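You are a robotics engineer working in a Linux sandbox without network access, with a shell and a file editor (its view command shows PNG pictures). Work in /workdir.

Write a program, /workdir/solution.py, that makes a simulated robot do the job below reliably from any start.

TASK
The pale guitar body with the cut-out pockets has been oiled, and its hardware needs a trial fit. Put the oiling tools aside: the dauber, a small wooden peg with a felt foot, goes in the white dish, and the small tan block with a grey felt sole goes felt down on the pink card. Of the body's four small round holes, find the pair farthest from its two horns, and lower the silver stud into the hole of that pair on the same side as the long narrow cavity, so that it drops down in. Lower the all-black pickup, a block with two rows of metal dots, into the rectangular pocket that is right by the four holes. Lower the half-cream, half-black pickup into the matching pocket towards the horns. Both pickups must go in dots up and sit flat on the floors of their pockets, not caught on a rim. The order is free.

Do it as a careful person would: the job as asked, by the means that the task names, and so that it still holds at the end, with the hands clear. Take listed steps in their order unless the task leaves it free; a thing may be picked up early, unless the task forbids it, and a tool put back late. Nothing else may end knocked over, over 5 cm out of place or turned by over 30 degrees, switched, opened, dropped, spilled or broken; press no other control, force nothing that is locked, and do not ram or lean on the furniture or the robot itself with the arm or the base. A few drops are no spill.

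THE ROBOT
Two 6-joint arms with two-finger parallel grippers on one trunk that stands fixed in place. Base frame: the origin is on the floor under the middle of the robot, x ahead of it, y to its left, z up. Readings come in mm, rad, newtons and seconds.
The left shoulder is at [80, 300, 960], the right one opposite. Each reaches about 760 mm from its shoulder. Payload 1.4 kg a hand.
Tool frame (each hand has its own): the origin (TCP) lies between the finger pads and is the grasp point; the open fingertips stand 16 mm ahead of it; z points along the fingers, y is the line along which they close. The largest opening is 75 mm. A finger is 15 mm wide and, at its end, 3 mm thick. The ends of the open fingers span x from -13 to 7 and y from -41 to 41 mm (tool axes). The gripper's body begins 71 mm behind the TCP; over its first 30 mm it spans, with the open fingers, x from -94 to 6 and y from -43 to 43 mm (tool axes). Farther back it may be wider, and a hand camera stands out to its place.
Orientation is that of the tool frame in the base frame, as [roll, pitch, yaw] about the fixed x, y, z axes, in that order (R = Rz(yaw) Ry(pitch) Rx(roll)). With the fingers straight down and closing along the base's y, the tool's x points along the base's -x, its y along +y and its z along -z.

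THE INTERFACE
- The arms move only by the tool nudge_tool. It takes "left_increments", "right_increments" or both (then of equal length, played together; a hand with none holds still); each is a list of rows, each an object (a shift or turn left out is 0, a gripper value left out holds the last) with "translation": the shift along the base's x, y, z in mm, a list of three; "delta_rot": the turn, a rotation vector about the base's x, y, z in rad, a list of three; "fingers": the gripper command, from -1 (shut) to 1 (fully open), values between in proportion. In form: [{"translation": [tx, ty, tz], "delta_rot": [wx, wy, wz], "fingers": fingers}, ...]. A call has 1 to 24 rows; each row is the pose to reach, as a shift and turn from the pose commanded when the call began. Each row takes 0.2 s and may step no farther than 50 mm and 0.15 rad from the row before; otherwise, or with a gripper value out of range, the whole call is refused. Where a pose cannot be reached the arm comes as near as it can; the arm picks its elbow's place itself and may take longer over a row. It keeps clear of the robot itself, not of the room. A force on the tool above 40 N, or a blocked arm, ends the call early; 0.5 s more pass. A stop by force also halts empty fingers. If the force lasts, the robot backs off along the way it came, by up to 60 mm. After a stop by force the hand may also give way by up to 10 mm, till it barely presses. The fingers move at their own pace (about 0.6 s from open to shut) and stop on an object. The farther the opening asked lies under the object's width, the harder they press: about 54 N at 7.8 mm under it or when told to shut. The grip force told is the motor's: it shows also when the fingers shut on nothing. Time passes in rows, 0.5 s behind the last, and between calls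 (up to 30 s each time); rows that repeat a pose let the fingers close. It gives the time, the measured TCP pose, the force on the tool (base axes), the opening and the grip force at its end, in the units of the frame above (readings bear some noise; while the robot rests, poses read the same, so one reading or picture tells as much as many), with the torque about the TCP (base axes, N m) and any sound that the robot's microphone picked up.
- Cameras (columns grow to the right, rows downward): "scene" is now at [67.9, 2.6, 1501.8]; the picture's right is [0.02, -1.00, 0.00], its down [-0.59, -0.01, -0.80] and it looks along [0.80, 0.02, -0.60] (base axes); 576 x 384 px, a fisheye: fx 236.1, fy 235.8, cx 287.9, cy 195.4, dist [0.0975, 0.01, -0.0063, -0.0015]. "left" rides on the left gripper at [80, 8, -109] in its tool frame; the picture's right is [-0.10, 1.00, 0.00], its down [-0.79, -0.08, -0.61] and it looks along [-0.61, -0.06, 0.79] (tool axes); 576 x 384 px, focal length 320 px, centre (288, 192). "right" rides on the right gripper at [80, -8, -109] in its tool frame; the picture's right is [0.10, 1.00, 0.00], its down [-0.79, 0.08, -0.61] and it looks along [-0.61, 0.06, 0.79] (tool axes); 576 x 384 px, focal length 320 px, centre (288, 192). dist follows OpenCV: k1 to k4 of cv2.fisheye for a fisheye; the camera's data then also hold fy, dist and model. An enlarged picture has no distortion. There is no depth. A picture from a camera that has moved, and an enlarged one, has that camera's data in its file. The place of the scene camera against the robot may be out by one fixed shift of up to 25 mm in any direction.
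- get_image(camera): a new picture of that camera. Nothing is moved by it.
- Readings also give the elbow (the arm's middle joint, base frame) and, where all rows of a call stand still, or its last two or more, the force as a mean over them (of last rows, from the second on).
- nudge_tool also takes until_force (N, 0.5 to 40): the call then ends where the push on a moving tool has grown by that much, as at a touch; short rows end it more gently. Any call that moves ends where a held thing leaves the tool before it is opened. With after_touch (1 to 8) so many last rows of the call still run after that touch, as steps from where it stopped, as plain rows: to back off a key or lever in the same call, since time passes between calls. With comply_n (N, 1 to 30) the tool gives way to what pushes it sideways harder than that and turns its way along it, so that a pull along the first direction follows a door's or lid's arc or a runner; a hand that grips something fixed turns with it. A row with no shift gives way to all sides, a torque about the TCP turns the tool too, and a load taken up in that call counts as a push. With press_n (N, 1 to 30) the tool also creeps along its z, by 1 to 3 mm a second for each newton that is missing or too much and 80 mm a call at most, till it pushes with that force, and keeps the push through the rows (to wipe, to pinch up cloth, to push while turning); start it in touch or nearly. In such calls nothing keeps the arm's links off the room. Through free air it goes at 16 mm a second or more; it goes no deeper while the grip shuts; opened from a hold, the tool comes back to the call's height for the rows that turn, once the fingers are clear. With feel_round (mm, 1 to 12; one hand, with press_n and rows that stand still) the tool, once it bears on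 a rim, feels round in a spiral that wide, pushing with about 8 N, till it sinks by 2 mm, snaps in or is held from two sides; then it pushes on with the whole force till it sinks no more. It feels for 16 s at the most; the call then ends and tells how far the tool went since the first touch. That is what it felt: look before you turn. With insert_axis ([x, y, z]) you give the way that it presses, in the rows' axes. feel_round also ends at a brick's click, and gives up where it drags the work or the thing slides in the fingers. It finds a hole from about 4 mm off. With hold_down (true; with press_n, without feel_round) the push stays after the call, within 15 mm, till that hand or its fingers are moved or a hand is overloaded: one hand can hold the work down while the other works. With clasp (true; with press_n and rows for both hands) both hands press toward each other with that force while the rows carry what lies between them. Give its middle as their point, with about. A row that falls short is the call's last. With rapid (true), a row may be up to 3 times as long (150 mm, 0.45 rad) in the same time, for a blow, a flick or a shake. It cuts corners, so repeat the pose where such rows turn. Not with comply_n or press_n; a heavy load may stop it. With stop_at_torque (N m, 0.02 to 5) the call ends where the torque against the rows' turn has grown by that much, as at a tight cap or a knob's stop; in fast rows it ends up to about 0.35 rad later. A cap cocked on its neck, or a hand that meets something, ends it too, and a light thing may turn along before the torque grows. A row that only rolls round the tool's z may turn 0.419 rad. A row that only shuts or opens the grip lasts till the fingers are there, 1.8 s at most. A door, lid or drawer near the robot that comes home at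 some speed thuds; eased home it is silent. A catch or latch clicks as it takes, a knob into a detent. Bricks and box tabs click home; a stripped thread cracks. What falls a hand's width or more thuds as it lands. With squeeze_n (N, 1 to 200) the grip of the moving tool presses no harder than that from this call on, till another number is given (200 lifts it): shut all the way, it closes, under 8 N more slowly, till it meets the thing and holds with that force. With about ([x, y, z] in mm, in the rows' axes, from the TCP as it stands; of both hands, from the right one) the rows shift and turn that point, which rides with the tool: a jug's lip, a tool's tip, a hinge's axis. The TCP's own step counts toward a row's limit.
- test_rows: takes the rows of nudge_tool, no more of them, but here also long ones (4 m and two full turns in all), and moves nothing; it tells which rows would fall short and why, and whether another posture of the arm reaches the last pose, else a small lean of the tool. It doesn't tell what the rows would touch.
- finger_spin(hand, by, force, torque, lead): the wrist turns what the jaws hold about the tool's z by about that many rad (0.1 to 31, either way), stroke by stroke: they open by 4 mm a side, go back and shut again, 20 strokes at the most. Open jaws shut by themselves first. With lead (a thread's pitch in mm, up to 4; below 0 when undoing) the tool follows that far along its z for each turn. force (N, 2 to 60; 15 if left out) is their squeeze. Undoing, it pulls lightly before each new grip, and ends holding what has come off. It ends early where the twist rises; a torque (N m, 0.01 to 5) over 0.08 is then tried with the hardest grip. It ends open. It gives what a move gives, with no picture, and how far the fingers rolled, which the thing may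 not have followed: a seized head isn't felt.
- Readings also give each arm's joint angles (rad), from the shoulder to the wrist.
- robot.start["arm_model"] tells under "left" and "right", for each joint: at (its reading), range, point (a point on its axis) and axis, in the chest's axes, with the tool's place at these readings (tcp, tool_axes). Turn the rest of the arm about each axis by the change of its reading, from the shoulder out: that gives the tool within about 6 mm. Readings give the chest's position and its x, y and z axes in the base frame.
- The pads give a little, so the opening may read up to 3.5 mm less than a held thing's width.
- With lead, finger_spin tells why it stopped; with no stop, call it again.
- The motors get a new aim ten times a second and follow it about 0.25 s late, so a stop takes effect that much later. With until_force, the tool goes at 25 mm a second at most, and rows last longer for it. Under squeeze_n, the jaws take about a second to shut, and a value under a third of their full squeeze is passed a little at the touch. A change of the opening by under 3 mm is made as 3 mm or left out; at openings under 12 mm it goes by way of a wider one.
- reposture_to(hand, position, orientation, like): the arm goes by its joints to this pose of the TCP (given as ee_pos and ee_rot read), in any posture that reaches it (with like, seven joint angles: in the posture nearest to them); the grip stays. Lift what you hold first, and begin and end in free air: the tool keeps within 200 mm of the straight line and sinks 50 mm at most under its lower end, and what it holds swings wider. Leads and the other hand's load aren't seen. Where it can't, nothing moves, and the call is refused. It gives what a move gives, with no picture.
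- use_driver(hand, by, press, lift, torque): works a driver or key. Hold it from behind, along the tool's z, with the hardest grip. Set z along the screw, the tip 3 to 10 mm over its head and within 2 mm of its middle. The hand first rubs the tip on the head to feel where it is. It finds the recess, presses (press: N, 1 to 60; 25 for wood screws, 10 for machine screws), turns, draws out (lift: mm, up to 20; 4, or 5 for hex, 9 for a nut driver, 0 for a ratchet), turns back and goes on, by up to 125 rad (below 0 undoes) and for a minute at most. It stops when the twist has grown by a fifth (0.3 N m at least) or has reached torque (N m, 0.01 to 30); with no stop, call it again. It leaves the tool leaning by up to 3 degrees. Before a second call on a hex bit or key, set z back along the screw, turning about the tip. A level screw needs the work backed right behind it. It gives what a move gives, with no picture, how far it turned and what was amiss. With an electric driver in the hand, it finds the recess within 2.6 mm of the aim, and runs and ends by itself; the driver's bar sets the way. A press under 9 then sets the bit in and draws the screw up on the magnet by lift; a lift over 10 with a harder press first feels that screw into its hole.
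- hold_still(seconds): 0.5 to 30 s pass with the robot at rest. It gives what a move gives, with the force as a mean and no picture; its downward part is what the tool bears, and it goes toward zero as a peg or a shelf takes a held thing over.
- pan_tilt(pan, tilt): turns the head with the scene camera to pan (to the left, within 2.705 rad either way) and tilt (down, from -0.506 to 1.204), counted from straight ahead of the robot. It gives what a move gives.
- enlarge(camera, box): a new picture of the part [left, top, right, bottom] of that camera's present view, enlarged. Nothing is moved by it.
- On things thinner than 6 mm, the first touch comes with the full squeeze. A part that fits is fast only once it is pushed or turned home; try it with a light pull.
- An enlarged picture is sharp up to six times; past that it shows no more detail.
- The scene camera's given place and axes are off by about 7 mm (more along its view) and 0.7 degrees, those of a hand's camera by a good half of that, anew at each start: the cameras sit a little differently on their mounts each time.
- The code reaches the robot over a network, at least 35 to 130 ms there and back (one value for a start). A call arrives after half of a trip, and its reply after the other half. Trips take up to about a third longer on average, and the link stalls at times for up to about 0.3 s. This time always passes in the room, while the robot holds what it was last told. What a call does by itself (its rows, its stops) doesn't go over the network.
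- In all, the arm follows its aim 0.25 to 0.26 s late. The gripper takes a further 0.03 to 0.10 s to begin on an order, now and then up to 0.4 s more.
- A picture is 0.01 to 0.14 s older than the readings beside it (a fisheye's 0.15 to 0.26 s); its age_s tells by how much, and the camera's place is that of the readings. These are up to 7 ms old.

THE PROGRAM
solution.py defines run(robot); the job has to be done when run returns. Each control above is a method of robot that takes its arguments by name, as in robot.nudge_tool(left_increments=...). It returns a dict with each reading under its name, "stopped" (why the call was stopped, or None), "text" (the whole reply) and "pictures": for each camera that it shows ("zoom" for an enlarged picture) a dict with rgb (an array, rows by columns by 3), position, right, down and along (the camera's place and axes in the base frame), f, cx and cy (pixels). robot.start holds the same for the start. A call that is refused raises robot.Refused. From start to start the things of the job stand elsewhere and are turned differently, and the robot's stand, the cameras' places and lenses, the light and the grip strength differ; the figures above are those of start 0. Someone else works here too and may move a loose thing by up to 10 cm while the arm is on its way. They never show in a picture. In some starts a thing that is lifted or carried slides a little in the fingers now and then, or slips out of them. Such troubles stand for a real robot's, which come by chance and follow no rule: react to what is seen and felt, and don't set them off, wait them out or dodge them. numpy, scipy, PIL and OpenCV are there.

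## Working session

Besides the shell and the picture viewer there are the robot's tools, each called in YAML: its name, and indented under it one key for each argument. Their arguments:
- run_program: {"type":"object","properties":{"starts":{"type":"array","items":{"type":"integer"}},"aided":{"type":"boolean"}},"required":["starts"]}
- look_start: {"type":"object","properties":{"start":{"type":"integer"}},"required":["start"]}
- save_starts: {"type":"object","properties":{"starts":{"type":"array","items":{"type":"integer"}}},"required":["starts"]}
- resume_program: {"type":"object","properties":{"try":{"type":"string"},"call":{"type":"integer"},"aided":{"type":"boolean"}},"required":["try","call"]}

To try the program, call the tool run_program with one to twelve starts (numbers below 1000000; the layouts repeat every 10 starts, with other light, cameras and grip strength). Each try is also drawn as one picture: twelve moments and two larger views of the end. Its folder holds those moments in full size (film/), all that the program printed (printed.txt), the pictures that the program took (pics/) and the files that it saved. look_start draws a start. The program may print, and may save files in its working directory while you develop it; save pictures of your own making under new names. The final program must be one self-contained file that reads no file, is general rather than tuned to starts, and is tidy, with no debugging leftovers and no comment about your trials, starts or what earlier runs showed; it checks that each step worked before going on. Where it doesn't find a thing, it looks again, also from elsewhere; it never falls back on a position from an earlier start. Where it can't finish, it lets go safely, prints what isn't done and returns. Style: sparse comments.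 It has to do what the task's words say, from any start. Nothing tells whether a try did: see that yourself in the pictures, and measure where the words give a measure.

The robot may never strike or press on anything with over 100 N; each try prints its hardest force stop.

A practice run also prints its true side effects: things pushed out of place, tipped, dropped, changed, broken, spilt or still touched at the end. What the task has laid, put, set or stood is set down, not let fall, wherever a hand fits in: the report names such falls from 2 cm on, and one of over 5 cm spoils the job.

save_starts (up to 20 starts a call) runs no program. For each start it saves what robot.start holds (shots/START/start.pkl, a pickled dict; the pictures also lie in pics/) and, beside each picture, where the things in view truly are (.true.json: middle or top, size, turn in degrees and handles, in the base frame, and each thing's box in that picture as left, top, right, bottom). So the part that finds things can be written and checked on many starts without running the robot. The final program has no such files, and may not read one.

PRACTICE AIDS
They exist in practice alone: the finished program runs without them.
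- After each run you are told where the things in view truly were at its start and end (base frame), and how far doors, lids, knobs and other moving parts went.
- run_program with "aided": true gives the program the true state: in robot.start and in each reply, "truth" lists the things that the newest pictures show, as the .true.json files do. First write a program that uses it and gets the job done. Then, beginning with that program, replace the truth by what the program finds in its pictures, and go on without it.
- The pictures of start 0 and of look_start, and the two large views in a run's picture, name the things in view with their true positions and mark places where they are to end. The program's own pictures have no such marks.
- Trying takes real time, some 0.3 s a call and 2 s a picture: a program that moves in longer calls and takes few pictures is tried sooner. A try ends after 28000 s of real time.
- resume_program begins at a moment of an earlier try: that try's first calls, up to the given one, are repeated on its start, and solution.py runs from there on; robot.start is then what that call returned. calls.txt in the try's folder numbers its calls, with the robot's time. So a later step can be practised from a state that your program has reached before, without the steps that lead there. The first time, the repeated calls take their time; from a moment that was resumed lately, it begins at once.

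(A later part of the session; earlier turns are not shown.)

```bash
cd /workdir/dev; cat parts/g_job.py
```

```text
# ---------------------------------------------------------------- choosing grips

Grip = namedtuple("Grip", "cost arm tool width")
TILTS = np.arange(15, 56, 2.5) * DEG


def opening(width):
    return min(width + 18, 75)


def grips(world, heights, arms, thing, T, opened=opening):
    """The best grip on a thing at T for each arm, pair of faces and tilt of the hand."""
    point = apply(T, thing.grip_height * UP)
    found = {}
    for arm, (angle, width, short) in itertools.product(arms, thing.grips):
        azimuth, body = arm.azimuth(point), arm.body(opened(width))
        if thing.period:
            headings = bearing(T[:, 0]) + angle + np.array([0, np.pi])
        else:
            headings = azimuth + np.arange(-60, 61, 15) * DEG
        for heading, tilt in itertools.product(headings, TILTS):
            aside = abs(wrap(heading - azimuth))
            if aside > 110 * DEG:
                continue
            tool = pose(point - short * turn(heading * UP)[:, 0], hand_axes(heading, tilt)) @ pose(-PAD)
            room = min(arm.room(tool), arm.room(raised(tool, 15)) + 0.05)
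            clear = world.clearance(heights, apply(tool, body)) if room > 0.1 else -1
            if clear < 2:
                continue
            cost = 8 * max(0.45 - room, 0) + 0.4 * aside ** 2 + 2 * (tilt - 30 * DEG) ** 2 + 0.3 * max(6 - clear, 0)
            cost += 0.5 * (width > 60) + 0.02 * short
            key = arm.side, angle, short, tilt
            if key not in found or cost < found[key].cost:
                found[key] = Grip(cost, arm, tool, width)
    return found


def pairing(picks, places):
    """The cheapest pair of grips that agree in arm, faces and tilt, with its cost."""
    pairs = [(pick.cost + places[key].cost, pick, places[key]) for key, pick in picks.items() if key in places]
    return min(pairs, key=lambda pair: pair[0], default=(np.inf, None, None))


# ---------------------------------------------------------------- the job

class Job:
    def __init__(self, robot):
        self.robot = robot
        self.world = World(robot)
        self.arms = [Arm(robot, side) for side in ("left", "right")]
        self.dauber, self.block, self.cream, self.black, self.stud, self.dish, self.card = self.world.things
        self.seats = {self.cream: NECK_POCKET, self.black: BRIDGE_POCKET, self.stud: STUD_HOLE}
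        self.play = {self.cream: 3.0, self.black: 3.0, self.stud: 0.35}
        self.holders = {self.dauber: self.dish, self.block: self.card}
        self.order = [self.dauber, self.block, self.cream, self.black, self.stud]
        self.setbacks = Counter()

    def goal(self, thing):
        if thing in self.seats:
            return self.world.guitar @ self.seats[thing]
        holder = self.holders[thing]
        return raised(holder.T, 2 if holder is self.card else 3.5)

    def started(self, thing):
        """Whether this is the stud, and it sticks in its hole."""
        if thing is not self.stud or thing.T is None:
            return False
        return thing.T[2, 3] < TOP - 3 and np.linalg.norm((thing.T - self.goal(thing))[:2, 3]) < 8

    def release_pose(self, thing, goal):
        """Where the thing is let go: the fingers have no room in a pocket or a hole."""
        return raised(goal, {self.stud: 26, self.cream: 12, self.black: 12}.get(thing, 0))

    def relays(self, thing, heights, picks, places):
        """Ways by a bare spot of the bench or of the guitar's top, where the thing can be taken anew."""
        world = self.world
        tint = world.plan.sample(world.plan.tint, world.plan.pixels(apply(inv(world.plan.told), world.grid)))
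        taken = (np.abs(tint) > [0.45, 0.06, 0.08]).any(2) | (heights > BENCH + 1)
        supports = [(BENCH, widened(np.uint8(taken), 4), np.arange(560, 380, -5))]
        if thing.period:  # broad enough to bridge the holes
            supports.append((TOP, widened(np.uint8(heights != TOP), 4), np.arange(440, 620, 5)))
        foot = box(np.linspace(-1, 1, 9), np.linspace(-1, 1, 5), [0]) * thing.shape.points.max(0)
        ys = world.guitar[1, 3] + np.arange(-130, 171, 20)
        options = []
        for (level, taken, xs), y, yaw in itertools.product(supports, ys, np.arange(0, 180, 20) * DEG):
            spots = (pose((x, y, level), yaw * UP) for x in xs)
            spot = next((T for T in spots if not taken[world.cell(apply(T, foot))].any()), None)
            if spot is not None:
                between = grips(world, heights, self.arms, thing, spot)
                first, second = pairing(picks, between), pairing(between, places)
                options.append((first[0] + second[0], *first[1:], spot))
        return options

    def wary(self, thing, found):
        """The grips, with those of a kind that has failed made dearer."""
        return {key: grip._replace(cost=grip.cost + 0.3 * self.setbacks[thing, grip.arm, grip.width])
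                for key, grip in found.items()}

    def choose(self, thing):
        """Grips for taking the thing and for setting it down, and where that is, if not at its goal."""
        world = self.world
        heights = world.heights(2, but=thing)
        if self.started(thing):  # held by its head's rim, it goes all the way with the fingers clear of the wood
            picks = grips(world, heights, self.arms, thing, raised(thing.T, 6.2))
            if not picks:
                raise Failed("no arm can push the stud down")
            return min(picks.values(), key=lambda grip: grip.cost), None, None
        picks = self.wary(thing, grips(world, heights, self.arms, thing, thing.T))
        goal = self.release_pose(thing, self.goal(thing))
        eased = heights - 4 * (thing in self.seats)
        options = []
        for degrees in (0, 15, -15, 30, -30, 45, -45, 60, -60, 75, -75, 90) if thing is self.block else (0,):
            turned = goal @ pose(rot=degrees * DEG * UP)
            places = self.wary(thing, grips(world, eased, self.arms, thing, turned, lambda width: width + 8))
            cost, pick, place = pairing(picks, places)
            options.append((cost + abs(degrees) / 60, pick, place, None))
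        if min(option[0] for option in options) > 1.5:
            options += [(cost + 1, *rest) for cost, *rest in self.relays(thing, heights, picks, places)]
        cost, pick, place, spot = min(options, key=lambda option: option[0])
        if pick is None or cost == np.inf:
            raise Failed(f"no arm can bring the {thing.name} to its place")
        return pick, place, spot

    def cross(self, arm, goal, gap=None):
        """Takes the hand to a pose, just high enough above all that is known to stand on the way."""
        world = self.world
        heights = world.heights(12, but=arm.held)
        points = arm.body(max(arm.gap, gap or 0))
        if arm.held:
            points = np.vstack([points, apply(arm.hold, arm.held.shape.points)])
        start = arm.tool
        for level in min(start[2, 3], goal[2, 3]) + np.arange(0, 200, 8):
            ends = [arm.eased(raised(T, max(level - T[2, 3], 0))) for T in (start, goal)]
            way = [ends[0], *arm.path(*ends, 10)]
            if min(world.clearance(heights, apply(T, points)) for T in way) > 30:
                break
        if level > start[2, 3] + 3:
            arm.move(ends[0], step=20)
            arm.settle(ends[0], 8, 5, 3 * DEG, 2)
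        arm.move(ends[1], gap=gap)
        if level > goal[2, 3] + 3:
            arm.move(arm.eased(goal), step=20)

    def take(self, thing, grip):
        world, arm = self.world, grip.arm
        relative = inv(thing.T) @ grip.tool

        def approach(height):
            return arm.above(thing.T @ relative, height)

        def sight(reach):
            return world.sight_thing(arm, thing, world.hand_view(arm, apply(thing.T, 1.2 * thing.shape.points)), reach)

        def lost():
            if not self.started(thing):
                thing.T = None
            return Failed(f"the {thing.name} is not where it was")
        self.cross(arm, approach(55), opening(grip.width))
        world.sight_guitar(arm, [world.hand_view(arm)])
        if not sight(12):
            raise lost()
        arm.settle(approach(22), 2, 3, tries=3)
        if not sight(5):
            raise lost()
        arm.move(approach(4), step=8)
        sight(3)
        if not arm.settle(approach(0), 1.0, 1.2, tries=4) and not arm.settle(approach(0), 2.2, 2.2, 1.5 * DEG, 4):
            raise Failed(f"the fingers do not get round the {thing.name}")
        hold = inv(arm.tool) @ thing.T
        arm.set_gap(0)
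        if not -5 < arm.gap - grip.width < 2.5:
            arm.set_gap(opening(grip.width))
            raise Failed(f"the fingers did not close on the {thing.name}")
        arm.held, arm.origin = thing, thing.T
        arm.hold = arm.first_hold = pose((0, -apply(hold, thing.grip_height * UP)[1], 0)) @ hold

    def look(self, arm, goal):
        """Measures the held thing against the fingers, and the hand against the guitar if that is in view."""
        world, thing = self.world, arm.held
        points = np.vstack([apply(T, thing.shape.points) for T in (arm.tool @ arm.hold, goal)])
        views = [world.hand_view(arm), world.hand_view(arm, points)]
        world.sight_held(arm, views[1])
        seen = world.sight_guitar(arm, views)
        thing.T = arm.tool @ arm.hold
        return seen

    def sunk(self, arm, mouth):
        """Looks how far the held thing's foot is below the guitar's top."""
        if not self.look(arm, mouth):
            raise Failed("the guitar body is not where it was")
        return TOP - arm.held.T[2, 3]

    def hover(self, arm, aim, lengthwise, sideways):
        """Steers the held thing by sight till it hangs level just over the aim, within these tolerances."""
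        for _ in range(10):
            self.sunk(arm, aim)
            miss = twist_between(arm.held.T, aim)
            aside = miss[:3] @ arm.tool[:3, 1]
            skew = np.linalg.norm(miss[3:]) > 1.2 * DEG
            if miss[2] > -5 and np.linalg.norm(miss[:2]) < lengthwise and abs(aside) < sideways and not skew:
                return True
            step = 0.8 * np.r_[miss[:2], max(miss[2] + 3, -8), miss[3:] * skew]
            arm.move(nudged(arm.held.T, step) @ inv(arm.hold))
        return False

    def lift_clear(self, arm):
        arm.settle(raised(arm.tool, TOP + 8 - arm.held.T[2, 3]), 6, 3, 5 * DEG)

    def insert_pickup(self, arm, mouth, width):
        """Lowers the pickup into its pocket as far as the fingers can go without touching the wood."""
        thing, hand = arm.held, arm.body(width + 10)
        heights = self.world.heights(10, but=thing)
        ahead = np.cross(arm.tool[:3, 1], UP)
        for offset in (0, -1.3, 1.3, 0, -2.6, 2.6):  # sight is least sure along its own line
            if not self.hover(arm, pose(offset * ahead) @ mouth, 1.15, 1.15):
                continue
            down, inside = 4.5 + thing.T[2, 3] - TOP, False
            for push in range(6):
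                arm.move(raised(arm.tool, -min(down, 9)))
                sunk = self.sunk(arm, mouth)
                spare = min(self.world.clearance(heights, apply(arm.tool, hand)) - 2.5, 15 - sunk)
                inside = (inside or sunk > 2.5) and lean_of(thing.T) < 4 * DEG
                if inside and spare > -1.5 and (spare < 2 or push > 1 and sunk > 4):
                    return
                if not inside and (push or sunk > 2.5):
                    break
                down = spare if inside else 4.5 - sunk
            self.lift_clear(arm)
        raise Failed(f"the {thing.name} does not go into its pocket")

    def start_stud(self, arm, mouth):
        """Lets the stud's tip weave lightly over the snug hole, and pushes it in far enough to stand by itself."""
        left = arm.tool[:3, 1]
        ahead = np.cross(left, UP)
        rows = np.arange(-2, 109)
        weave = (np.outer(np.interp(rows, (0, 104, 108), (0, 6.7, 3.4)), ahead)
                 + np.outer(np.interp(rows, np.r_[0, 4:104:8, 104], np.r_[0, 3.2 * (-1) ** np.arange(13), 0]), left))
        for farther, aside in ((0, 0), (0, 0), (-1.5, 1), (1.5, -1), (-1.5, -1), (1.5, 1)):
            self.hover(arm, pose((farther - 2.4) * ahead + aside * left) @ mouth, 1.5, 0.7)
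            touching = raised(arm.reading, TOP - 0.5 - self.stud.T[2, 3])
            descent = [(T, 0) for T in arm.path(arm.reading, touching, 2)]
            arm.press(8, 3, descent + [(pose(shift) @ touching, 0.7) for shift in weave])
            sunk = self.sunk(arm, mouth)
            if 1.2 < sunk < 5:
                arm.press(11, 4)
                sunk = self.sunk(arm, mouth)
            if sunk > 4 and lean_of(self.stud.T) < 7 * DEG:
                return
            self.lift_clear(arm)
        raise Failed("the stud does not go into its hole")

    def press_home(self, arm):
        goal = self.goal(self.stud)
        height = self.stud.T[2, 3] - goal[2, 3]
        for force in (10, 12, 12, 13, 13, 14):
            arm.press(force, min(height, 6))
            before, height = height, TOP - goal[2, 3] - self.sunk(arm, arm.held.T)
            if height < 0.7 or height < 3 and before - height < 0.4:
                break
        self.let_go(arm, self.stud.T)
        self.world.sight_seated(arm, self.stud, self.play[self.stud])

    def set_down(self, arm, goal):
        """Lowers the held thing till it stands."""
        def height():
            return (arm.tool @ arm.hold)[2, 3] - goal[2, 3]
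        arm.settle(raised(goal, max(height() - 12, 6)) @ inv(arm.hold), 2, 4, tries=3)
        stalls = 0
        for _ in range(8):
            before = height()
            if before < 0:
                return
            arm.move(raised(goal, -1.5 if before < 9 else 5) @ inv(arm.hold), step=8)
            stalls = stalls + 1 if before - height() < 0.7 else 0
            if stalls and height() < (3 if stalls == 1 else 14):  # it may have slid down in the fingers unseen
                return
        raise Failed(f"the {arm.held.name} does not go down")

    def put(self, grip, spot=None):
        """Brings the held thing to its goal, or to the given spot, and lets it go."""
        world, arm, thing = self.world, grip.arm, grip.arm.held
        holder = self.holders.get(thing) if spot is None else None
        seated = spot is None and holder is None
        goal = self.goal(thing) if spot is None else spot
        spin = wrap(bearing((grip.tool @ arm.hold)[:, 0]) - bearing(goal[:, 0]))
        goal = goal @ pose(rot=(np.round(spin / np.pi) * np.pi if thing.period and not holder else spin) * UP)
        rim = TOP if seated else BENCH + DISH_HEIGHT if holder is self.dish else goal[2, 3]
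        mouth = raised(goal, rim - goal[2, 3])
        self.cross(arm, arm.above(mouth @ inv(arm.hold), 18))
        if seated and thing is self.stud:
            self.start_stud(arm, mouth)
            goal = thing.T
        elif seated:
            self.insert_pickup(arm, mouth, grip.width)
        else:
            self.look(arm, mouth)
            if holder:
                if not world.sight_thing(arm, holder, world.hand_view(arm), 15):
                    raise Failed(f"the {holder.name} is not where it was")
                goal = pose(self.goal(thing)[:3, 3], goal[:3, :3])
            self.set_down(arm, goal)
        self.let_go(arm, goal)
        if seated and thing is not self.stud:
            world.sight_seated(arm, thing, self.play[thing])

    def let_go(self, arm, T):
        wide = min(arm.gap + 12, 75)
        arm.set_gap(wide)
        for _ in range(3):
            if arm.gap < wide - 4:  # hemmed in, the fingers would drag what they press against
                arm.set_gap(0)
                arm.move(raised(arm.tool, 5))
                arm.set_gap(wide)
        arm.held.T, arm.held = T, None
        arm.move(arm.above(arm.tool, 25), step=10)

    def put_back(self, arm):
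        """Sets the held thing down where it was taken, unless it is the stud and sticks in its hole."""
        if self.started(arm.held):
            self.let_go(arm, arm.held.T)
        else:
            self.cross(arm, raised(arm.origin, 18) @ inv(arm.hold))
            self.set_down(arm, arm.origin)
            self.let_go(arm, arm.origin)

    def withdraw(self, arm):
        """Frees the hand and takes it out of the way."""
        for chances in range(4, -1, -1):
            try:
                if arm.held:
                    arm.check_grip()
                if arm.held and chances > 1:
                    self.put_back(arm)
                elif arm.held:
                    self.let_go(arm, arm.tool @ arm.hold)
                arm.move(arm.above(arm.tool, 50), step=15)
                arm.park()
                return
            except Failed as why:
                print(why)

    def attempt(self, thing):
        for arm in self.arms:
            if not arm.calibrated:
                try:
                    self.world.calibrate(arm)
                finally:
                    self.withdraw(arm)
        pick, place, spot = self.choose(thing)
        try:
            self.take(thing, pick)
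            if place:
                self.put(place, spot)
            else:
                self.press_home(pick.arm)
        except Failed as why:
            print(why)
            self.setbacks[thing, pick.arm, pick.width] += 1
        finally:
            self.withdraw(pick.arm)

    def in_place(self, thing):
        if thing.T is None or self.holders.get(thing, thing).T is None:
            return False
        miss = inv(self.goal(thing)) @ thing.T
        across = self.play.get(thing, 11) + 3
        height = 1.6 if thing is self.stud else 5
        return np.linalg.norm(miss[:2, 3]) < across and abs(miss[2, 3]) < height and lean_of(miss) < 4 * DEG

    def work(self):
        for arm in self.arms:
            arm.travel(pose(arm.reading[:3, 3] + [-15, 0, 110], arm.reading[:3, :3]))
            arm.park()
        tries = dict.fromkeys(self.order, 8)
        while True:
            self.world.review(self.seats)
            thing = next((thing for thing in self.order if tries[thing] and not self.in_place(thing)), None)
            if thing is None:
                return
            if thing.T is None or self.holders.get(thing, thing).T is None:
                tries[thing] = max(tries[thing] - 4, 0)
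                continue
            tries[thing] -= 1
            try:
                self.attempt(thing)
            except Failed as why:
                print(why)


def run(robot):
    job = Job(robot)
    try:
        job.work()
    except (Failed, robot.Refused) as why:
        print(why)
    undone = [thing.name for thing in job.order if not job.in_place(thing)]
    print("Not in place: " + ", ".join(undone) if undone else "Everything is in place.")
```

```bash
cd /workdir/dev; cat parts/f_world.py
```

```text
# ---------------------------------------------------------------- what stands where

class World:
    """The bench as the head camera and the hand cameras see it."""

    CORNER, CELLS = np.array([320.0, -740.0]), (300, 740)  # the mapped area, 2 mm to the cell

    def __init__(self, robot):
        self.robot = robot
        self.things = make_things()
        self.dish = self.things[5]
        self.guitar = self.lens = self.plan = None
        self.pan, self.eye_errors = 0.0, {}
        cells = np.indices(self.CELLS).transpose(1, 2, 0)
        self.grid = np.dstack([self.CORNER + 2.0 * cells, np.full(self.CELLS, BENCH)])

    def ground(self, points):
        cell = np.clip(apply(inv(self.guitar), points)[..., :2] + 250.5, 0, 499).astype(int)
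        return RELIEF[cell[..., 0], cell[..., 1]]

    def heights(self, margin, but=None):
        """Height map of the guitar and the known things, widened by the margin."""
        heights = self.ground(self.grid)
        for thing in self.things:
            if thing.T is not None and thing is not but:
                points = apply(thing.T, thing.shape.points)
                corners = ((points[:, :2] - self.CORNER)[:, ::-1] / 2).round().astype(np.int32)
                patch = cv2.fillConvexPoly(np.zeros_like(heights), cv2.convexHull(corners), points[:, 2].max())
                heights = np.maximum(heights, patch)
        return widened(heights, margin / 2)

    def cell(self, points):
        cell = np.clip((points[..., :2] - self.CORNER) / 2 + 0.5, 0, np.array(self.CELLS) - 1).astype(int)
        return cell[..., 0], cell[..., 1]

    def clearance(self, heights, points):
        return (points[..., 2] - heights[self.cell(points)]).min()

    def guitar_model(self, view, T):
        tall = [apply(thing.T, thing.shape.points) for thing in self.things if thing.T is not None]
        hidden = view.cover([apply(T @ inv(self.guitar), points) for points in tall if points[:, 2].max() > TOP + 3])
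        return Edges(view, T, *GUITAR_EDGES, hidden)

    def model(self, thing, near, depth=np.inf):
        """A thing's edges up to that depth behind its middle, less those that are hidden while it is near that pose."""
        def edges(view, T):
            points, directions, shades = thing.shape.outline(view, T)
            camera = T @ inv(near)
            eye, at = inv(camera)[:3, 3], apply(near, points)
            rays = at[:, None] + unit(eye - at)[:, None] * np.arange(5.0, 120, 4)[:, None]
            seen = (self.ground(rays) < rays[..., 2] + 1).all(1) & (points[:, :2] @ unit(inv(T)[:2, 3]) > -depth)
            if self.dish.T is not None and thing is not self.dish:
                wall = np.abs(np.linalg.norm(rays[..., :2] - self.dish.T[:2, 3], axis=2) - 35) < 3
                seen &= ~(wall & (rays[..., 2] < BENCH + DISH_HEIGHT)).any(1)
            nearer = np.linalg.norm((near[:3, 3] - eye)[:2]) - 15
            before = [apply(camera @ other.T, other.shape.points) for other in self.things
                      if other.T is not None and other is not thing and other.grips
                      and (np.linalg.norm((other.T[:3, 3] - eye)[:2]) < nearer or other.T[2, 3] > near[2, 3] + 1)]
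            return Edges(view, T, points[seen], directions[seen], shades[seen], view.cover(before))
        return edges

    # ---- head camera

    @property
    def eye_error(self):
        return self.eye_errors.get(self.pan, np.eye(4))

    def aim_head(self, pan):
        self.pan = pan
        self.robot.pan_tilt(pan=pan, tilt=0.8)
        self.lens = self.robot.get_image(camera="scene")["pictures"]["scene"]

    def head_view(self, centre, reach):
        """Enlarged picture of the head camera round a point."""
        lens = self.lens
        eye = View(lens).told @ self.eye_error
        seen = apply(inv(eye), centre)
        K = np.array([[lens["f"], 0, lens["cx"]], [0, lens["fy"], lens["cy"]], [0, 0, 1]])
        middle = cv2.fisheye.distortPoints((seen[:2] / seen[2]).reshape(1, 1, 2), K, np.array(lens["dist"]))[0, 0]
        half = max(1.05 * lens["f"] * reach / np.linalg.norm(seen), 36)
        middle = np.clip(middle, half, np.array(lens["rgb"].shape[1::-1]) - half)
        reply = self.robot.enlarge(camera="scene", box=[int(v) for v in np.r_[middle - half, middle + half]])
        return View(reply["pictures"]["zoom"])

    def take_tiles(self):
        return [self.head_view(np.array([580.0, y, BENCH]), 270) for y in (-150, 150, -480, 480)]

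    def plan_view(self, tiles):
        """The tiles joined into one picture that looks straight down, a millimetre of bench to the pixel."""
        eye = tiles[0].told @ self.eye_error
        strips = []
        for first in range(0, 2 * self.CELLS[0] + 60, 60):
            x, y = np.mgrid[first:first + 60, :2 * self.CELLS[1]] + self.CORNER[:, None, None]
            seen = apply(inv(eye), np.dstack([x, y, np.full(x.shape, BENCH)]))
            total, weights = 0, 1e-6
            for tile in tiles:
                pixels = tile.pixels(seen)
                weight = np.clip(np.minimum(pixels, tile.size - 1 - pixels).min(-1), 0, None)[..., None] ** 4
                total, weights = total + weight * tile.sample(tile.rgb, pixels), weights + weight
            strips.append(np.uint8(total / weights + 0.5))
        cy, cx = eye[:2, 3] - self.CORNER + 0.5
        view = View({"rgb": np.vstack(strips), "f": eye[2, 3] - BENCH, "cx": cx, "cy": cy, "position": eye[:3, 3],
                     "right": [0, 1, 0], "down": [1, 0, 0], "along": [0, 0, -1]})
        logs = np.log(cv2.GaussianBlur(view.rgb.astype(np.float32), (0, 0), 0.8) + 8)
        tint = np.dstack([logs[..., 1], logs[..., 0] - logs[..., 1], logs[..., 2] - logs[..., 1]])
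        view.tint = tint - np.median(tint[140:420:4, 140:-140:4], (0, 1))
        return view

    def match_guitar(self, plan):
        """Rough pose of the guitar, from sliding and turning its outline over the plan view."""
        cells = self.grid[::2, ::2] + [0, 0, TOP - BENCH]
        light = plan.sample(cv2.GaussianBlur(plan.tint[..., 0], (0, 0), 4), plan.pixels(apply(inv(plan.told), cells)))
        slope = np.dstack(np.gradient(light))
        slope = cv2.GaussianBlur(slope / (np.linalg.norm(slope, axis=2, keepdims=True) + 0.03), (0, 0), 1.2)
        slope = np.pad(slope, ((60, 60), (60, 60), (0, 0)))
        matches = []
        for yaw in np.arange(0, 360, 4) * DEG:
            points, directions = (part @ turn(yaw * UP).T for part in GUITAR_EDGES[:2])
            pattern = np.zeros((121, 121, 2), np.float32)
            np.add.at(pattern, tuple((points[:, :2].T / 4 + 60.5).astype(int)), np.cross(directions, UP)[:, :2])
            merit = cv2.matchTemplate(slope, pattern, cv2.TM_CCORR)
            matches.append((merit.max(), pose(cells[np.unravel_index(merit.argmax(), merit.shape)], yaw * UP)))
        return max(matches, key=lambda match: match[0])[1]

    def survey(self):
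        """Looks over the whole bench. At each new pan the guitar, level and of known size, corrects the camera."""
        tiles = self.take_tiles()
        eye, before = tiles[0].told @ self.eye_error, self.guitar
        for anew in (before is None, True):
            guess = self.match_guitar(self.plan_view(tiles)) if anew else before
            camera, shift = (0.02, 10) if self.pan in self.eye_errors else (1, 3 if anew else 0.1)
            prior = spread([20 * camera] * 3, [0.7 * DEG * camera] * 3,
                           [shift, shift, 0.01], [1e-5, 1e-5, min(shift, 4) * DEG])
            found = fit(tiles[:2], self.guitar_model, lambda x: inv(nudged(eye, x[:6])) @ nudged(guess, x[6:]),
                        prior, [14, 14, 10, 10, 8, 6, 4, 3, 2])
            if found.share > 0.7:
                break
        else:
            raise Failed("the guitar body is not to be seen")
        self.eye_errors[self.pan] = inv(tiles[0].told) @ nudged(eye, found.x[:6])
        self.guitar = nudged(guess, found.x[6:])
        self.plan = self.plan_view(tiles)
        for thing in self.things:
            if thing.T is not None and thing.T[2, 3] > BENCH + 8:  # it rides on the guitar
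                thing.T = self.guitar @ inv(before) @ thing.T

    def candidates(self, thing, leeway):
        """Poses at which the plan view has the thing's colours, the likeliest first."""
        plan, step = self.plan, 1 if thing.foot < 10 else 2
        spots = np.dstack([self.grid[..., :2], widened(self.ground(self.grid), thing.foot / 2)])[::step, ::step]
        seen = apply(inv(plan.told), spots).astype(np.float32)
        turns = [turn(yaw * UP) for yaw in np.arange(0, max(thing.period, DEG), 15 * DEG)]
        merit = np.zeros((len(turns), *spots.shape[:2]), np.float32)
        for points, tint, weight in thing.probes:
            mean, sigma = np.float32(TINTS[tint])
            likeness = np.exp(-0.5 * (((plan.tint - mean) / sigma) ** 2).sum(2) / (leeway if weight > 0 else 1))
            for k, R in enumerate(turns):
                for offset in np.float32(points @ R.T @ plan.told[:3, :3]):
                    merit[k] += weight / len(points) * plan.sample(likeness, plan.pixels(seen + offset))
        best, found = merit.max(0), []
        for _ in range(16):
            at = np.unravel_index(best.argmax(), best.shape)
            found.append((best[at], pose(spots[at], turns[merit[(slice(None), *at)].argmax()])))
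            best[np.linalg.norm(spots[..., :2] - spots[at][:2], axis=2) < 11] = -1
        return found

    def refine(self, thing, T, view, eye, reach=6):
        """The thing's pose on its support near T, and the share of its edges that the view shows there."""
        scale = view.f / np.linalg.norm(T[:3, 3] - eye[:3, 3])
        prior = spread([reach, reach, 0.1], [1e-4, 1e-4, 8 * DEG if thing.period else 1e-4])
        problem = [view], self.model(thing, T), lambda x: inv(eye) @ nudged(T, x), prior
        fits = [fit(*problem, NEAR[4:])]
        fits += [fit(*problem, NEAR[2:], (int(reach * scale) + 2, 2), np.r_[np.zeros(5), yaw * DEG])
                 for yaw in ((0, 6, -6) if thing.period else (0,))]
        found = max(fits, key=lambda one: one.hits)
        return nudged(T, found.x), found.share * (found.hits > 12)

    def inspect(self, thing, T):
        view = self.head_view(T[:3, 3], 90)
        return self.refine(thing, T, view, view.told @ self.eye_error)

    def search(self, thing, leeway):
        rated = []
        for merit, T in self.candidates(thing, leeway):
            T, share = self.refine(thing, T, self.plan, self.plan.told)
            if merit > 0.2 and share > 0.4:
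                rated.append((merit + 2 * share, T))
        rated.sort(key=lambda entry: -entry[0])
        return self.confirm(thing, [T for rating, T in rated if rating > rated[0][0] - 0.3], 0.6)

    def confirm(self, thing, guesses, least):
        """Sets the thing's pose by the first guess that a close look bears out."""
        thing.T = None
        for guess in guesses:
            T, share = self.inspect(thing, guess)
            if share > least:
                thing.T = T
                return True
        return False

    def review(self, seats):
        """Finds each thing where it was or belongs, else anywhere on the bench, also with the head turned aside."""
        missing = list(self.things)
        for pan, leeway in ((0.0, 1), (0.3, 2), (-0.3, 4)):
            self.aim_head(pan)
            try:
                self.survey()
            except Failed as why:
                print(why)
                continue
            for thing in list(missing):
                known = [thing.T] if thing.T is not None else []
                seat = [self.guitar @ seats[thing]] if thing in seats else []
                sunk = known and seat and np.linalg.norm((known[0] - seat[0])[:3, 3]) < 8  # its outline lies in shadow
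                least = 0.55 if sunk else 0.7
                if self.confirm(thing, known, least) or self.confirm(thing, seat, 0.65) or self.search(thing, leeway):
                    missing.remove(thing)
            if not missing:
                break
        for thing in missing:
            print(f"the {thing.name} is not to be seen")
            thing.T = None

    # ---- hand cameras

    def hand_view(self, arm, points=None):
        """A picture of the hand's camera, enlarged round the points if there are any."""
        if points is None:
            view = View(self.robot.get_image(camera=arm.side)["pictures"][arm.side])
        else:
            pixels = arm.lens.pixels(apply(inv(arm.tool @ arm.mount), points))
            low, high = pixels.min(0), pixels.max(0)
            half = arm.lens.size / 2 * np.clip(((high - low + 36) / arm.lens.size).max(), 0.2, 1)
            middle = np.clip((low + high) / 2, half, arm.lens.size - half)
            reply = self.robot.enlarge(camera=arm.side, box=[int(v) for v in np.r_[middle - half, middle + half]])
            view = View(reply["pictures"]["zoom"])
        view.hidden = view.cover([apply(inv(arm.mount), solid) for solid in hand_solids(arm.gap)], int(view.f / 120))
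        return view

    def sight(self, arm, views, model, T, prior, reach):
        """Fits a model standing near T together with the arm's errors. Returns its pose, or None if it isn't there."""
        reading = views[0].told @ inv(arm.told_mount)
        arm.arrive(reading)
        corrected, screws, n = arm.corrector(reading), arm.screws(reading), len(arm.error)

        def search(cov, twist):
            return best_fit(views, model, lambda x: inv(corrected(arm.error + x[:n]) @ arm.mount) @ nudged(T, x[n:]),
                            block_diag(cov, prior), (reach, 3), np.r_[np.zeros(n - 6), twist, np.zeros(6)])
        found = search(arm.cov, np.zeros(6))
        if found.share < 0.7:  # the wrist may have settled otherwise than it reads
            loose = screws * np.array([[0.2], [0.2], [0.3], [1.5], [1], [1]]) * DEG
            cov = arm.cov + block_diag(np.zeros((n - 6, n - 6)), loose.T @ loose + spread([3] * 3, [0] * 3))
            roll = np.r_[0, 0, 0, views[0].told[:3, 2]]
            twists = np.outer((0, 2, -2), screws[3]) if arm.calibrated else np.outer((3, -3, 6, -6), roll)
            other = max((search(cov, twist * DEG) for twist in twists), key=lambda result: result.hits)
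            found = other if other.hits > 1.1 * found.hits else found
        if found.share < 0.55 or found.hits < 25:
            return None
        arm.error, arm.cov = arm.error + found.x[:n], found.cov[:n, :n]
        return nudged(T, found.x[n:])

    def sight_guitar(self, arm, views, reach=18):
        prior = spread([0.2] * 3, [0.05 * DEG] * 3)
        return self.sight(arm, views, self.guitar_model, self.guitar, prior, reach) is not None

    def sight_thing(self, arm, thing, view, reach):
        prior = spread([reach / 2, reach / 2, 0.5], [0.2 * DEG, 0.2 * DEG, 6 * DEG if thing.period else 1e-4])
        distance = np.linalg.norm(thing.T[:3, 3] - (arm.tool @ arm.mount)[:3, 3])
        T = self.sight(arm, [view], self.model(thing, thing.T), thing.T, prior, int(reach * view.f / distance))
        if T is not None:
            thing.T = pose([*T[:2, 3], thing.T[2, 3]], turn_between(thing.T, T)[2] * UP) @ pose(rot=thing.T[:3, :3])
        return T is not None

    def sight_held(self, arm, view):
        """Measures how the thing lies in the fingers: between the pads it may slide down, and seldom swings."""
        thing, pivot = arm.held, pose(PAD)
        own = inv(pivot) @ arm.first_hold
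        last = twist_between(pivot, arm.hold @ inv(own))
        down = np.r_[-arm.tool[2, :3], 0, 0, 0]
        grazing = thing.period and unit((inv(arm.hold) @ arm.mount)[:3, 3] - thing.grip_height * UP)[2] < 0.3
        model = self.model(thing, arm.tool @ arm.hold, 0 if grazing else np.inf)  # a far edge then blurs into the near
        problem = [view], model, lambda x: inv(arm.mount) @ nudged(pivot, x) @ own
        firm, loose = (spread([3, 0.5, 3], np.array([1.2, swing, 1.2]) * DEG) for swing in (0.15, 2))
        millimetre = int(view.f / 130)
        fits = [fit(*problem, firm, [millimetre + 2] * 2 + NEAR[2:], start=last + slide * down)
                for slide in np.arange(-1.5, 10, 1.5)]
        fits.append(best_fit(*problem, loose, (8 * millimetre, 3), last))
        fits = [one for one in fits if one.share > 0.5 and one.hits > 25]
        if not fits:
            raise Failed(f"the {thing.name} does not lie in the fingers as it should")
        found = max(fits, key=lambda one: one.merit - min(np.linalg.norm((one.x - last)[:3]) / 25, 0.12)
                    - 0.03 * (one.x[4] / DEG) ** 2)
        arm.hold = nudged(pivot, found.x) @ own
        thing.T = arm.tool @ arm.hold

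    def sight_seated(self, arm, thing, play):
        """Measures how high and how level a thing lies in an opening that leaves it so much play."""
        view = self.hand_view(arm, apply(thing.T, 1.3 * thing.shape.points))
        self.sight_guitar(arm, [self.hand_view(arm), view])
        prior = spread([play, play, 3], [play * DEG] * 3)
        T = self.sight(arm, [view], self.model(thing, thing.T), thing.T, prior, int(view.f / 30))
        if T is not None:
            thing.T = T

    def calibrate(self, arm):
        """Finds the hand's camera against its own fingers, then the arm's errors against the guitar."""
        offset = self.guitar[:3, 3] - arm.shoulder
        at = arm.shoulder + unit(offset * [1, 1, 0]) * min(np.linalg.norm(offset[:2]) - 150, 470)
        for height in (110, 80, 140):
            arm.move(arm.eased(pose([*at[:2], TOP + height], hand_axes(arm.azimuth(at), 25 * DEG))), gap=75)
            view = self.hand_view(arm)
            hidden, view.hidden = view.hidden, np.zeros_like(view.hidden)
            edges = finger_edges(arm.gap)
            found = fit([view], lambda v, T: Edges(v, T, *edges), lambda x: inv(nudged(arm.told_mount, x)),
                        spread([5] * 3, [0.4 * DEG] * 3), [20, 20, 14, 10, 8, 6, 4, 3, 2], (20, 2))
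            if found.share > 0.6:
                arm.mount, view.hidden = nudged(arm.told_mount, found.x), hidden
                if self.sight_guitar(arm, [view], 66):
                    arm.calibrated = True
                    return
        raise Failed(f"the {arm.side} hand's camera does not find its bearings")
```

```bash
cd /workdir/dev; cat parts/a_geom.py parts/c_vision.py
```

```text
"""Trial fit of guitar hardware: clears away the oiling tools, then seats a stud and two pickups."""
import itertools
from collections import Counter, namedtuple

import cv2
import numpy as np
from scipy.linalg import block_diag
from scipy.spatial.transform import Rotation

UP = np.array([0.0, 0.0, 1.0])
DEG = np.pi / 180


class Failed(Exception):
    pass


# ---------------------------------------------------------------- geometry (mm, rad, 4 x 4 poses)

def pose(at=(0, 0, 0), rot=None):
    T = np.eye(4)
    T[:3, 3] = at
    if rot is not None:
        T[:3, :3] = turn(rot) if np.ndim(rot) == 1 else rot
    return T


def turn(vector):
    return cv2.Rodrigues(np.asarray(vector, float))[0]


def turn_between(A, B):
    return Rotation.from_matrix(B[:3, :3] @ A[:3, :3].T).as_rotvec()


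def inv(T):
    return pose(-T[:3, :3].T @ T[:3, 3], T[:3, :3].T)


def apply(T, points):
    return np.asarray(points) @ T[:3, :3].T + T[:3, 3]


def nudged(T, twist):
    """T shifted by twist[:3] and turned about its own origin by twist[3:], both in the outer axes."""
    return pose(T[:3, 3] + twist[:3], turn(twist[3:]) @ T[:3, :3])


def twist_between(A, B):
    return np.r_[B[:3, 3] - A[:3, 3], turn_between(A, B)]


def raised(T, height):
    return pose(T[:3, 3] + height * UP, T[:3, :3])


def unit(v):
    return v / np.maximum(np.linalg.norm(v, axis=-1, keepdims=True), 1e-9)


def wrap(angle):
    return (angle + np.pi) % (2 * np.pi) - np.pi


def bearing(v):
    return np.arctan2(v[1], v[0])


def lean_of(T):
    return np.arccos(np.clip(T[2, 2], -1, 1))


def spread(*sigmas):
    return np.diag(np.square(np.hstack(sigmas)))


def hand_axes(heading, tilt):
    """Tool axes with a level closing line and the fingers tilted from straight down towards the heading."""
    z = np.array([np.sin(tilt) * np.cos(heading), np.sin(tilt) * np.sin(heading), -np.cos(tilt)])
    y = np.array([-np.sin(heading), np.cos(heading), 0.0])
    return np.c_[np.cross(y, z), y, z]


def ring(radius, z, centre=(0, 0), count=24):
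    a = np.arange(count) * 2 * np.pi / count
    return np.c_[centre[0] + radius * np.cos(a), centre[1] + radius * np.sin(a), np.full(count, z)]


def lathe(*profile):
    return np.vstack([ring(radius, z) for radius, z in profile])


def rounded(length, width, radius, z, y=0.0):
    a = np.linspace(0, np.pi / 2, 5)
    corner = np.c_[length / 2 - radius * (1 - np.cos(a)), width / 2 - radius * (1 - np.sin(a))]
    half = np.vstack([corner, corner[::-1] * [-1, 1]])
    return np.c_[np.vstack([half, -half]) + [0, y], np.full(20, z)]


def slab(length, width, radius, low, high, y=0.0):
    return np.vstack([rounded(length, width, radius, z, y) for z in (low, high)])


def box(xs, ys, zs):
    return np.array(list(itertools.product(xs, ys, zs)), float)


def along(line, step):
    """Evenly spaced points of a polyline, with its direction at each."""
    run = np.r_[0, np.cumsum(np.linalg.norm(np.diff(line, axis=0), axis=1))]
    count = max(int(run[-1] / step), 1)
    s = (np.arange(count) + 0.5) * run[-1] / count
    i = np.clip(np.searchsorted(run, s) - 1, 0, len(line) - 2)
    direction = unit(line[i + 1] - line[i])
    return line[i] + direction * (s - run[i])[:, None], direction


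def closed(line):
    return np.vstack([line, line[:1]])


def widened(image, radius):
    size = 2 * int(round(radius)) + 1
    return cv2.dilate(image, cv2.getStructuringElement(cv2.MORPH_ELLIPSE, (size, size)))


# ---------------------------------------------------------------- pictures and edge fitting

class View:
    """One pinhole picture, prepared for edge search."""

    def __init__(self, picture):
        self.rgb = np.ascontiguousarray(picture["rgb"], np.uint8)
        self.f = float(picture["f"])
        self.centre = np.array([picture["cx"], picture["cy"]]) - 0.5
        self.size = np.array(self.rgb.shape[1::-1])
        u, _, v = np.linalg.svd(np.array([picture["right"], picture["down"], picture["along"]]).T)
        self.told = pose(picture["position"], u @ v)
        lab = cv2.cvtColor(self.rgb.astype(np.float32) / 255, cv2.COLOR_RGB2Lab)
        self.lab = np.dstack([cv2.GaussianBlur(lab[..., 0], (0, 0), 0.8), cv2.GaussianBlur(lab[..., 1:], (0, 0), 1.3)])
        self.hidden = np.zeros(self.rgb.shape[:2], np.uint8)

    def pixels(self, points):
        return self.centre + self.f * points[..., :2] / np.maximum(points[..., 2:], 5.0)

    def rays(self, pixels):
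        pixels = np.atleast_2d(pixels)
        return np.c_[(pixels - self.centre) / self.f, np.ones(len(pixels))]

    def inside(self, pixels, margin=4):
        return ((pixels >= margin) & (pixels < self.size - 1 - margin)).all(-1)

    def sample(self, image, pixels):
        pixels = pixels.astype(np.float32)
        return cv2.remap(image, pixels[..., 0], pixels[..., 1], cv2.INTER_LINEAR, borderMode=cv2.BORDER_REPLICATE)

    def cover(self, solids, margin=3):
        """Mask of convex solids given in the camera's frame."""
        mask = np.zeros(self.rgb.shape[:2], np.uint8)
        for solid in solids:
            solid = solid[solid[:, 2] > 10]
            if len(solid) > 2:
                corners = np.clip(self.pixels(solid), -9999, 9999).round().astype(np.int32)
                cv2.fillConvexPoly(mask, cv2.convexHull(corners), 1)
        return cv2.dilate(mask, np.ones((2 * margin + 1,) * 2, np.uint8))


class Edges:
    """Edge points of a model in one view; the outside lies to the left of each direction in the picture.

    A point's shade is the Lab change expected on the way out, or zero where any change will do.
    """

    def __init__(self, view, T, points, directions, shades, hidden=None):
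        seen = apply(T, points)
        pixels = view.pixels(seen)
        keep = view.inside(pixels) & (seen[:, 2] > 20)
        at = pixels[keep].round().astype(int)
        free = view.hidden[at[:, 1], at[:, 0]] == 0
        keep[keep] = free if hidden is None else free & (hidden[at[:, 1], at[:, 0]] == 0)
        self.view, self.points, self.shades, self.pixels = view, points[keep], shades[keep], pixels[keep]
        ahead = unit(view.pixels(apply(T, self.points + 0.05 * directions[keep])) - self.pixels)
        self.normals = np.c_[ahead[:, 1], -ahead[:, 0]]

    def motions(self, T):
        """How each point's pixel moves with a twist of the model in the camera's axes."""
        seen = apply(T, self.points)
        shift = np.zeros((len(seen), 2, 3))
        shift[:, 0, 0] = shift[:, 1, 1] = 1
        shift[:, :, 2] = -seen[:, :2] / seen[:, 2:]
        shift *= self.view.f / seen[:, 2, None, None]
        return np.dstack([shift, np.cross((seen - T[:3, 3])[:, None], shift)])

    def strength(self, change):
        expected = np.einsum("n...c,nc->n...", change, self.shades)
        free = ~self.shades.any(1)
        expected[free] = np.linalg.norm(change[free] * [1, 1.5, 1.5], axis=-1)
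        return expected

    def search(self, reach):
        """Distance along each normal to the likeliest edge, and that edge's contrast."""
        steps = np.arange(-reach - 1, reach + 1.01, 0.5)
        line = self.pixels[:, None] + self.normals[:, None] * steps[:, None]
        side = self.normals[:, None, ::-1] * [1, -1]
        profile = sum(self.view.sample(self.view.lab, line + k * side) for k in (-1.2, 0, 1.2)) / 3
        slope, steps = self.strength(profile[:, 2:] - profile[:, :-2]), steps[2:-2]
        before, here, after = slope[:, :-2], slope[:, 1:-1], slope[:, 2:]
        merit = np.where((here > before) & (here >= after), np.clip(here, 0, 10), 0)
        merit = merit * np.exp(-0.5 * (steps / reach) ** 2)
        best = np.arange(len(merit)), merit.argmax(1)
        a, b, c = before[best], here[best], after[best]
        offset = np.clip(0.25 * (a - c) / np.minimum(a - 2 * b + c, -1e-6), -0.5, 0.5)
        return steps[best[1]] + offset, np.where(merit[best] > 0, b, 0)

    def best_shift(self, reach, step):
        """The picture shift that lays these edges best on the picture's own."""
        if len(self.points) < 8:
            return np.zeros(2)
        smooth = cv2.GaussianBlur(self.view.lab, (0, 0), 0.6 * step)
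        grid = np.arange(-(reach // step), reach // step + 1) * step
        shifts = np.array(list(itertools.product(grid, grid)), float)
        spots = self.pixels[:, None] + shifts
        across = 0.5 * step * self.normals[:, None]
        change = self.view.sample(smooth, spots + across) - self.view.sample(smooth, spots - across)
        across = across[..., ::-1] * [1, -1]
        lengthwise = self.view.sample(smooth, spots + across) - self.view.sample(smooth, spots - across)
        slope = self.strength(change)
        merit = slope / (np.abs(slope) + 2 * np.linalg.norm(lengthwise, axis=-1) + 1.5)
        merit = (merit * self.view.inside(spots) * (self.view.sample(self.view.hidden, spots) == 0)).mean(0)
        return shifts[merit.argmax()]


Fit = namedtuple("Fit", "x cov share hits merit")
NEAR = [8, 8, 6, 4, 4, 3, 2]  # reaches of the edge search in pixels, round by round


def fit(views, model, place, prior, reaches, shift=None, start=None):
    """Finds the parameters x, with the prior N(0, prior), that lay a model's edges on pictures of one camera.

    place(x) is the model's pose in the camera's frame; shift = (reach, step) first slides it over the first picture.
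    """
    x = np.zeros(len(prior)) if start is None else np.array(start, float)
    known = np.linalg.inv(prior)
    T = place(x)
    twists = np.array([twist_between(T, place(x + d)) / d.sum() for d in np.diag(1e-3 * np.sqrt(np.diag(prior)))]).T
    if shift:
        edges = model(views[0], T)
        goal = edges.pixels + edges.best_shift(*shift)
        for _ in range(3 if len(goal) else 0):
            T = place(x)
            J = edges.motions(T).reshape(-1, 6) @ twists
            miss = (goal - views[0].pixels(apply(T, edges.points))).ravel()
            weight = 2.0 / len(goal)
            x = x + np.linalg.solve(known + weight * J.T @ J, weight * J.T @ miss - known @ x)
    for least in reaches:
        T = place(x)
        A, b, found = known.copy(), -known @ x, np.zeros(0)
        for view in views:
            edges = model(view, T)
            if len(edges.points) < 3:
                continue
            scale = view.f / apply(T, edges.points)[:, 2]
            reach = max(least, round(0.7 * np.median(scale)))
            miss, contrast = edges.search(reach)
            J = np.einsum("nij,ni->nj", edges.motions(T), edges.normals) @ twists
            trust = (contrast > 0.8) * np.minimum(contrast / 4, 1) / (1 + (3 * miss / reach) ** 2) ** 2
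            # Neighbouring points share their errors, so many of them count no more than a few dozen.
            weight = trust / (0.15 * reach ** 2) * min(1, 60 / len(miss))
            A += J.T @ (J * weight[:, None])
            b += J.T @ (weight * miss)
            found = np.r_[found, contrast * (np.abs(miss) < np.maximum(1.3, 0.5 * scale))]
        x = x + np.linalg.solve(A, b)
    hits, count = int((found > 1.2).sum()), max(len(found), 1)
    return Fit(x, np.linalg.inv(A), hits / count, hits, np.minimum(found / 10, 1).sum() / count)


def best_fit(views, model, place, prior, shift, start=None):
    """Tries nearer and wider searches, with and without sliding first, till one finds most of the edges."""
    fits = []
    for reaches, slide in itertools.product((NEAR, [24, 24, 20, 16, 12, 12] + NEAR), (shift, None)):
        fits.append(fit(views, model, place, prior, reaches, slide, start))
        if fits[-1].share > 0.8:
            break
    return max(fits, key=lambda found: found.hits)


class Shape:
    """A thing as convex solids, each with the shade of its outline, and marks that show between two elevations."""

    def __init__(self, solids, marks=()):
        self.solids = [solid for solid, _ in solids]
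        self.shades = [shade for _, shade in solids]
        self.marks = marks
        self.points = np.vstack(self.solids)

    def outline(self, view, T):
        hulls = []
        for solid in self.solids:
            pixels = view.pixels(apply(T, solid)).astype(np.float32)
            order = cv2.convexHull(pixels, clockwise=False, returnPoints=False)[:, 0]
            hulls.append((solid[order], pixels[order]))
        spacing = max(0.5, 3.0 * T[2, 3] / view.f)
        found = []
        for k, ((corners, _), shade) in enumerate(zip(hulls, self.shades)):
            if shade is None:
                continue
            points, directions = along(closed(corners), spacing)
            pixels = view.pixels(apply(T, points))
            keep = np.ones(len(points), bool)
            for _, other in hulls[:k] + hulls[k + 1:]:
                sides = unit(np.roll(other, -1, 0) - other)
                offset = pixels[:, None] - other
                keep &= (sides[:, 0] * offset[..., 1] - sides[:, 1] * offset[..., 0]).min(1) < 0.3
            found.append((points[keep], directions[keep], np.tile(shade, (keep.sum(), 1))))
        eye = inv(T)[:3, 3]
        for line, shade, lowest, highest in self.marks:
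            if lowest < unit(eye - line.mean(0))[2] <= highest:
                points, directions = along(closed(line[::-1]), spacing)
                found.append((points, directions, np.tile(shade, (len(points), 1))))
        return [np.vstack(column).astype(float) for column in zip(*found)]
```

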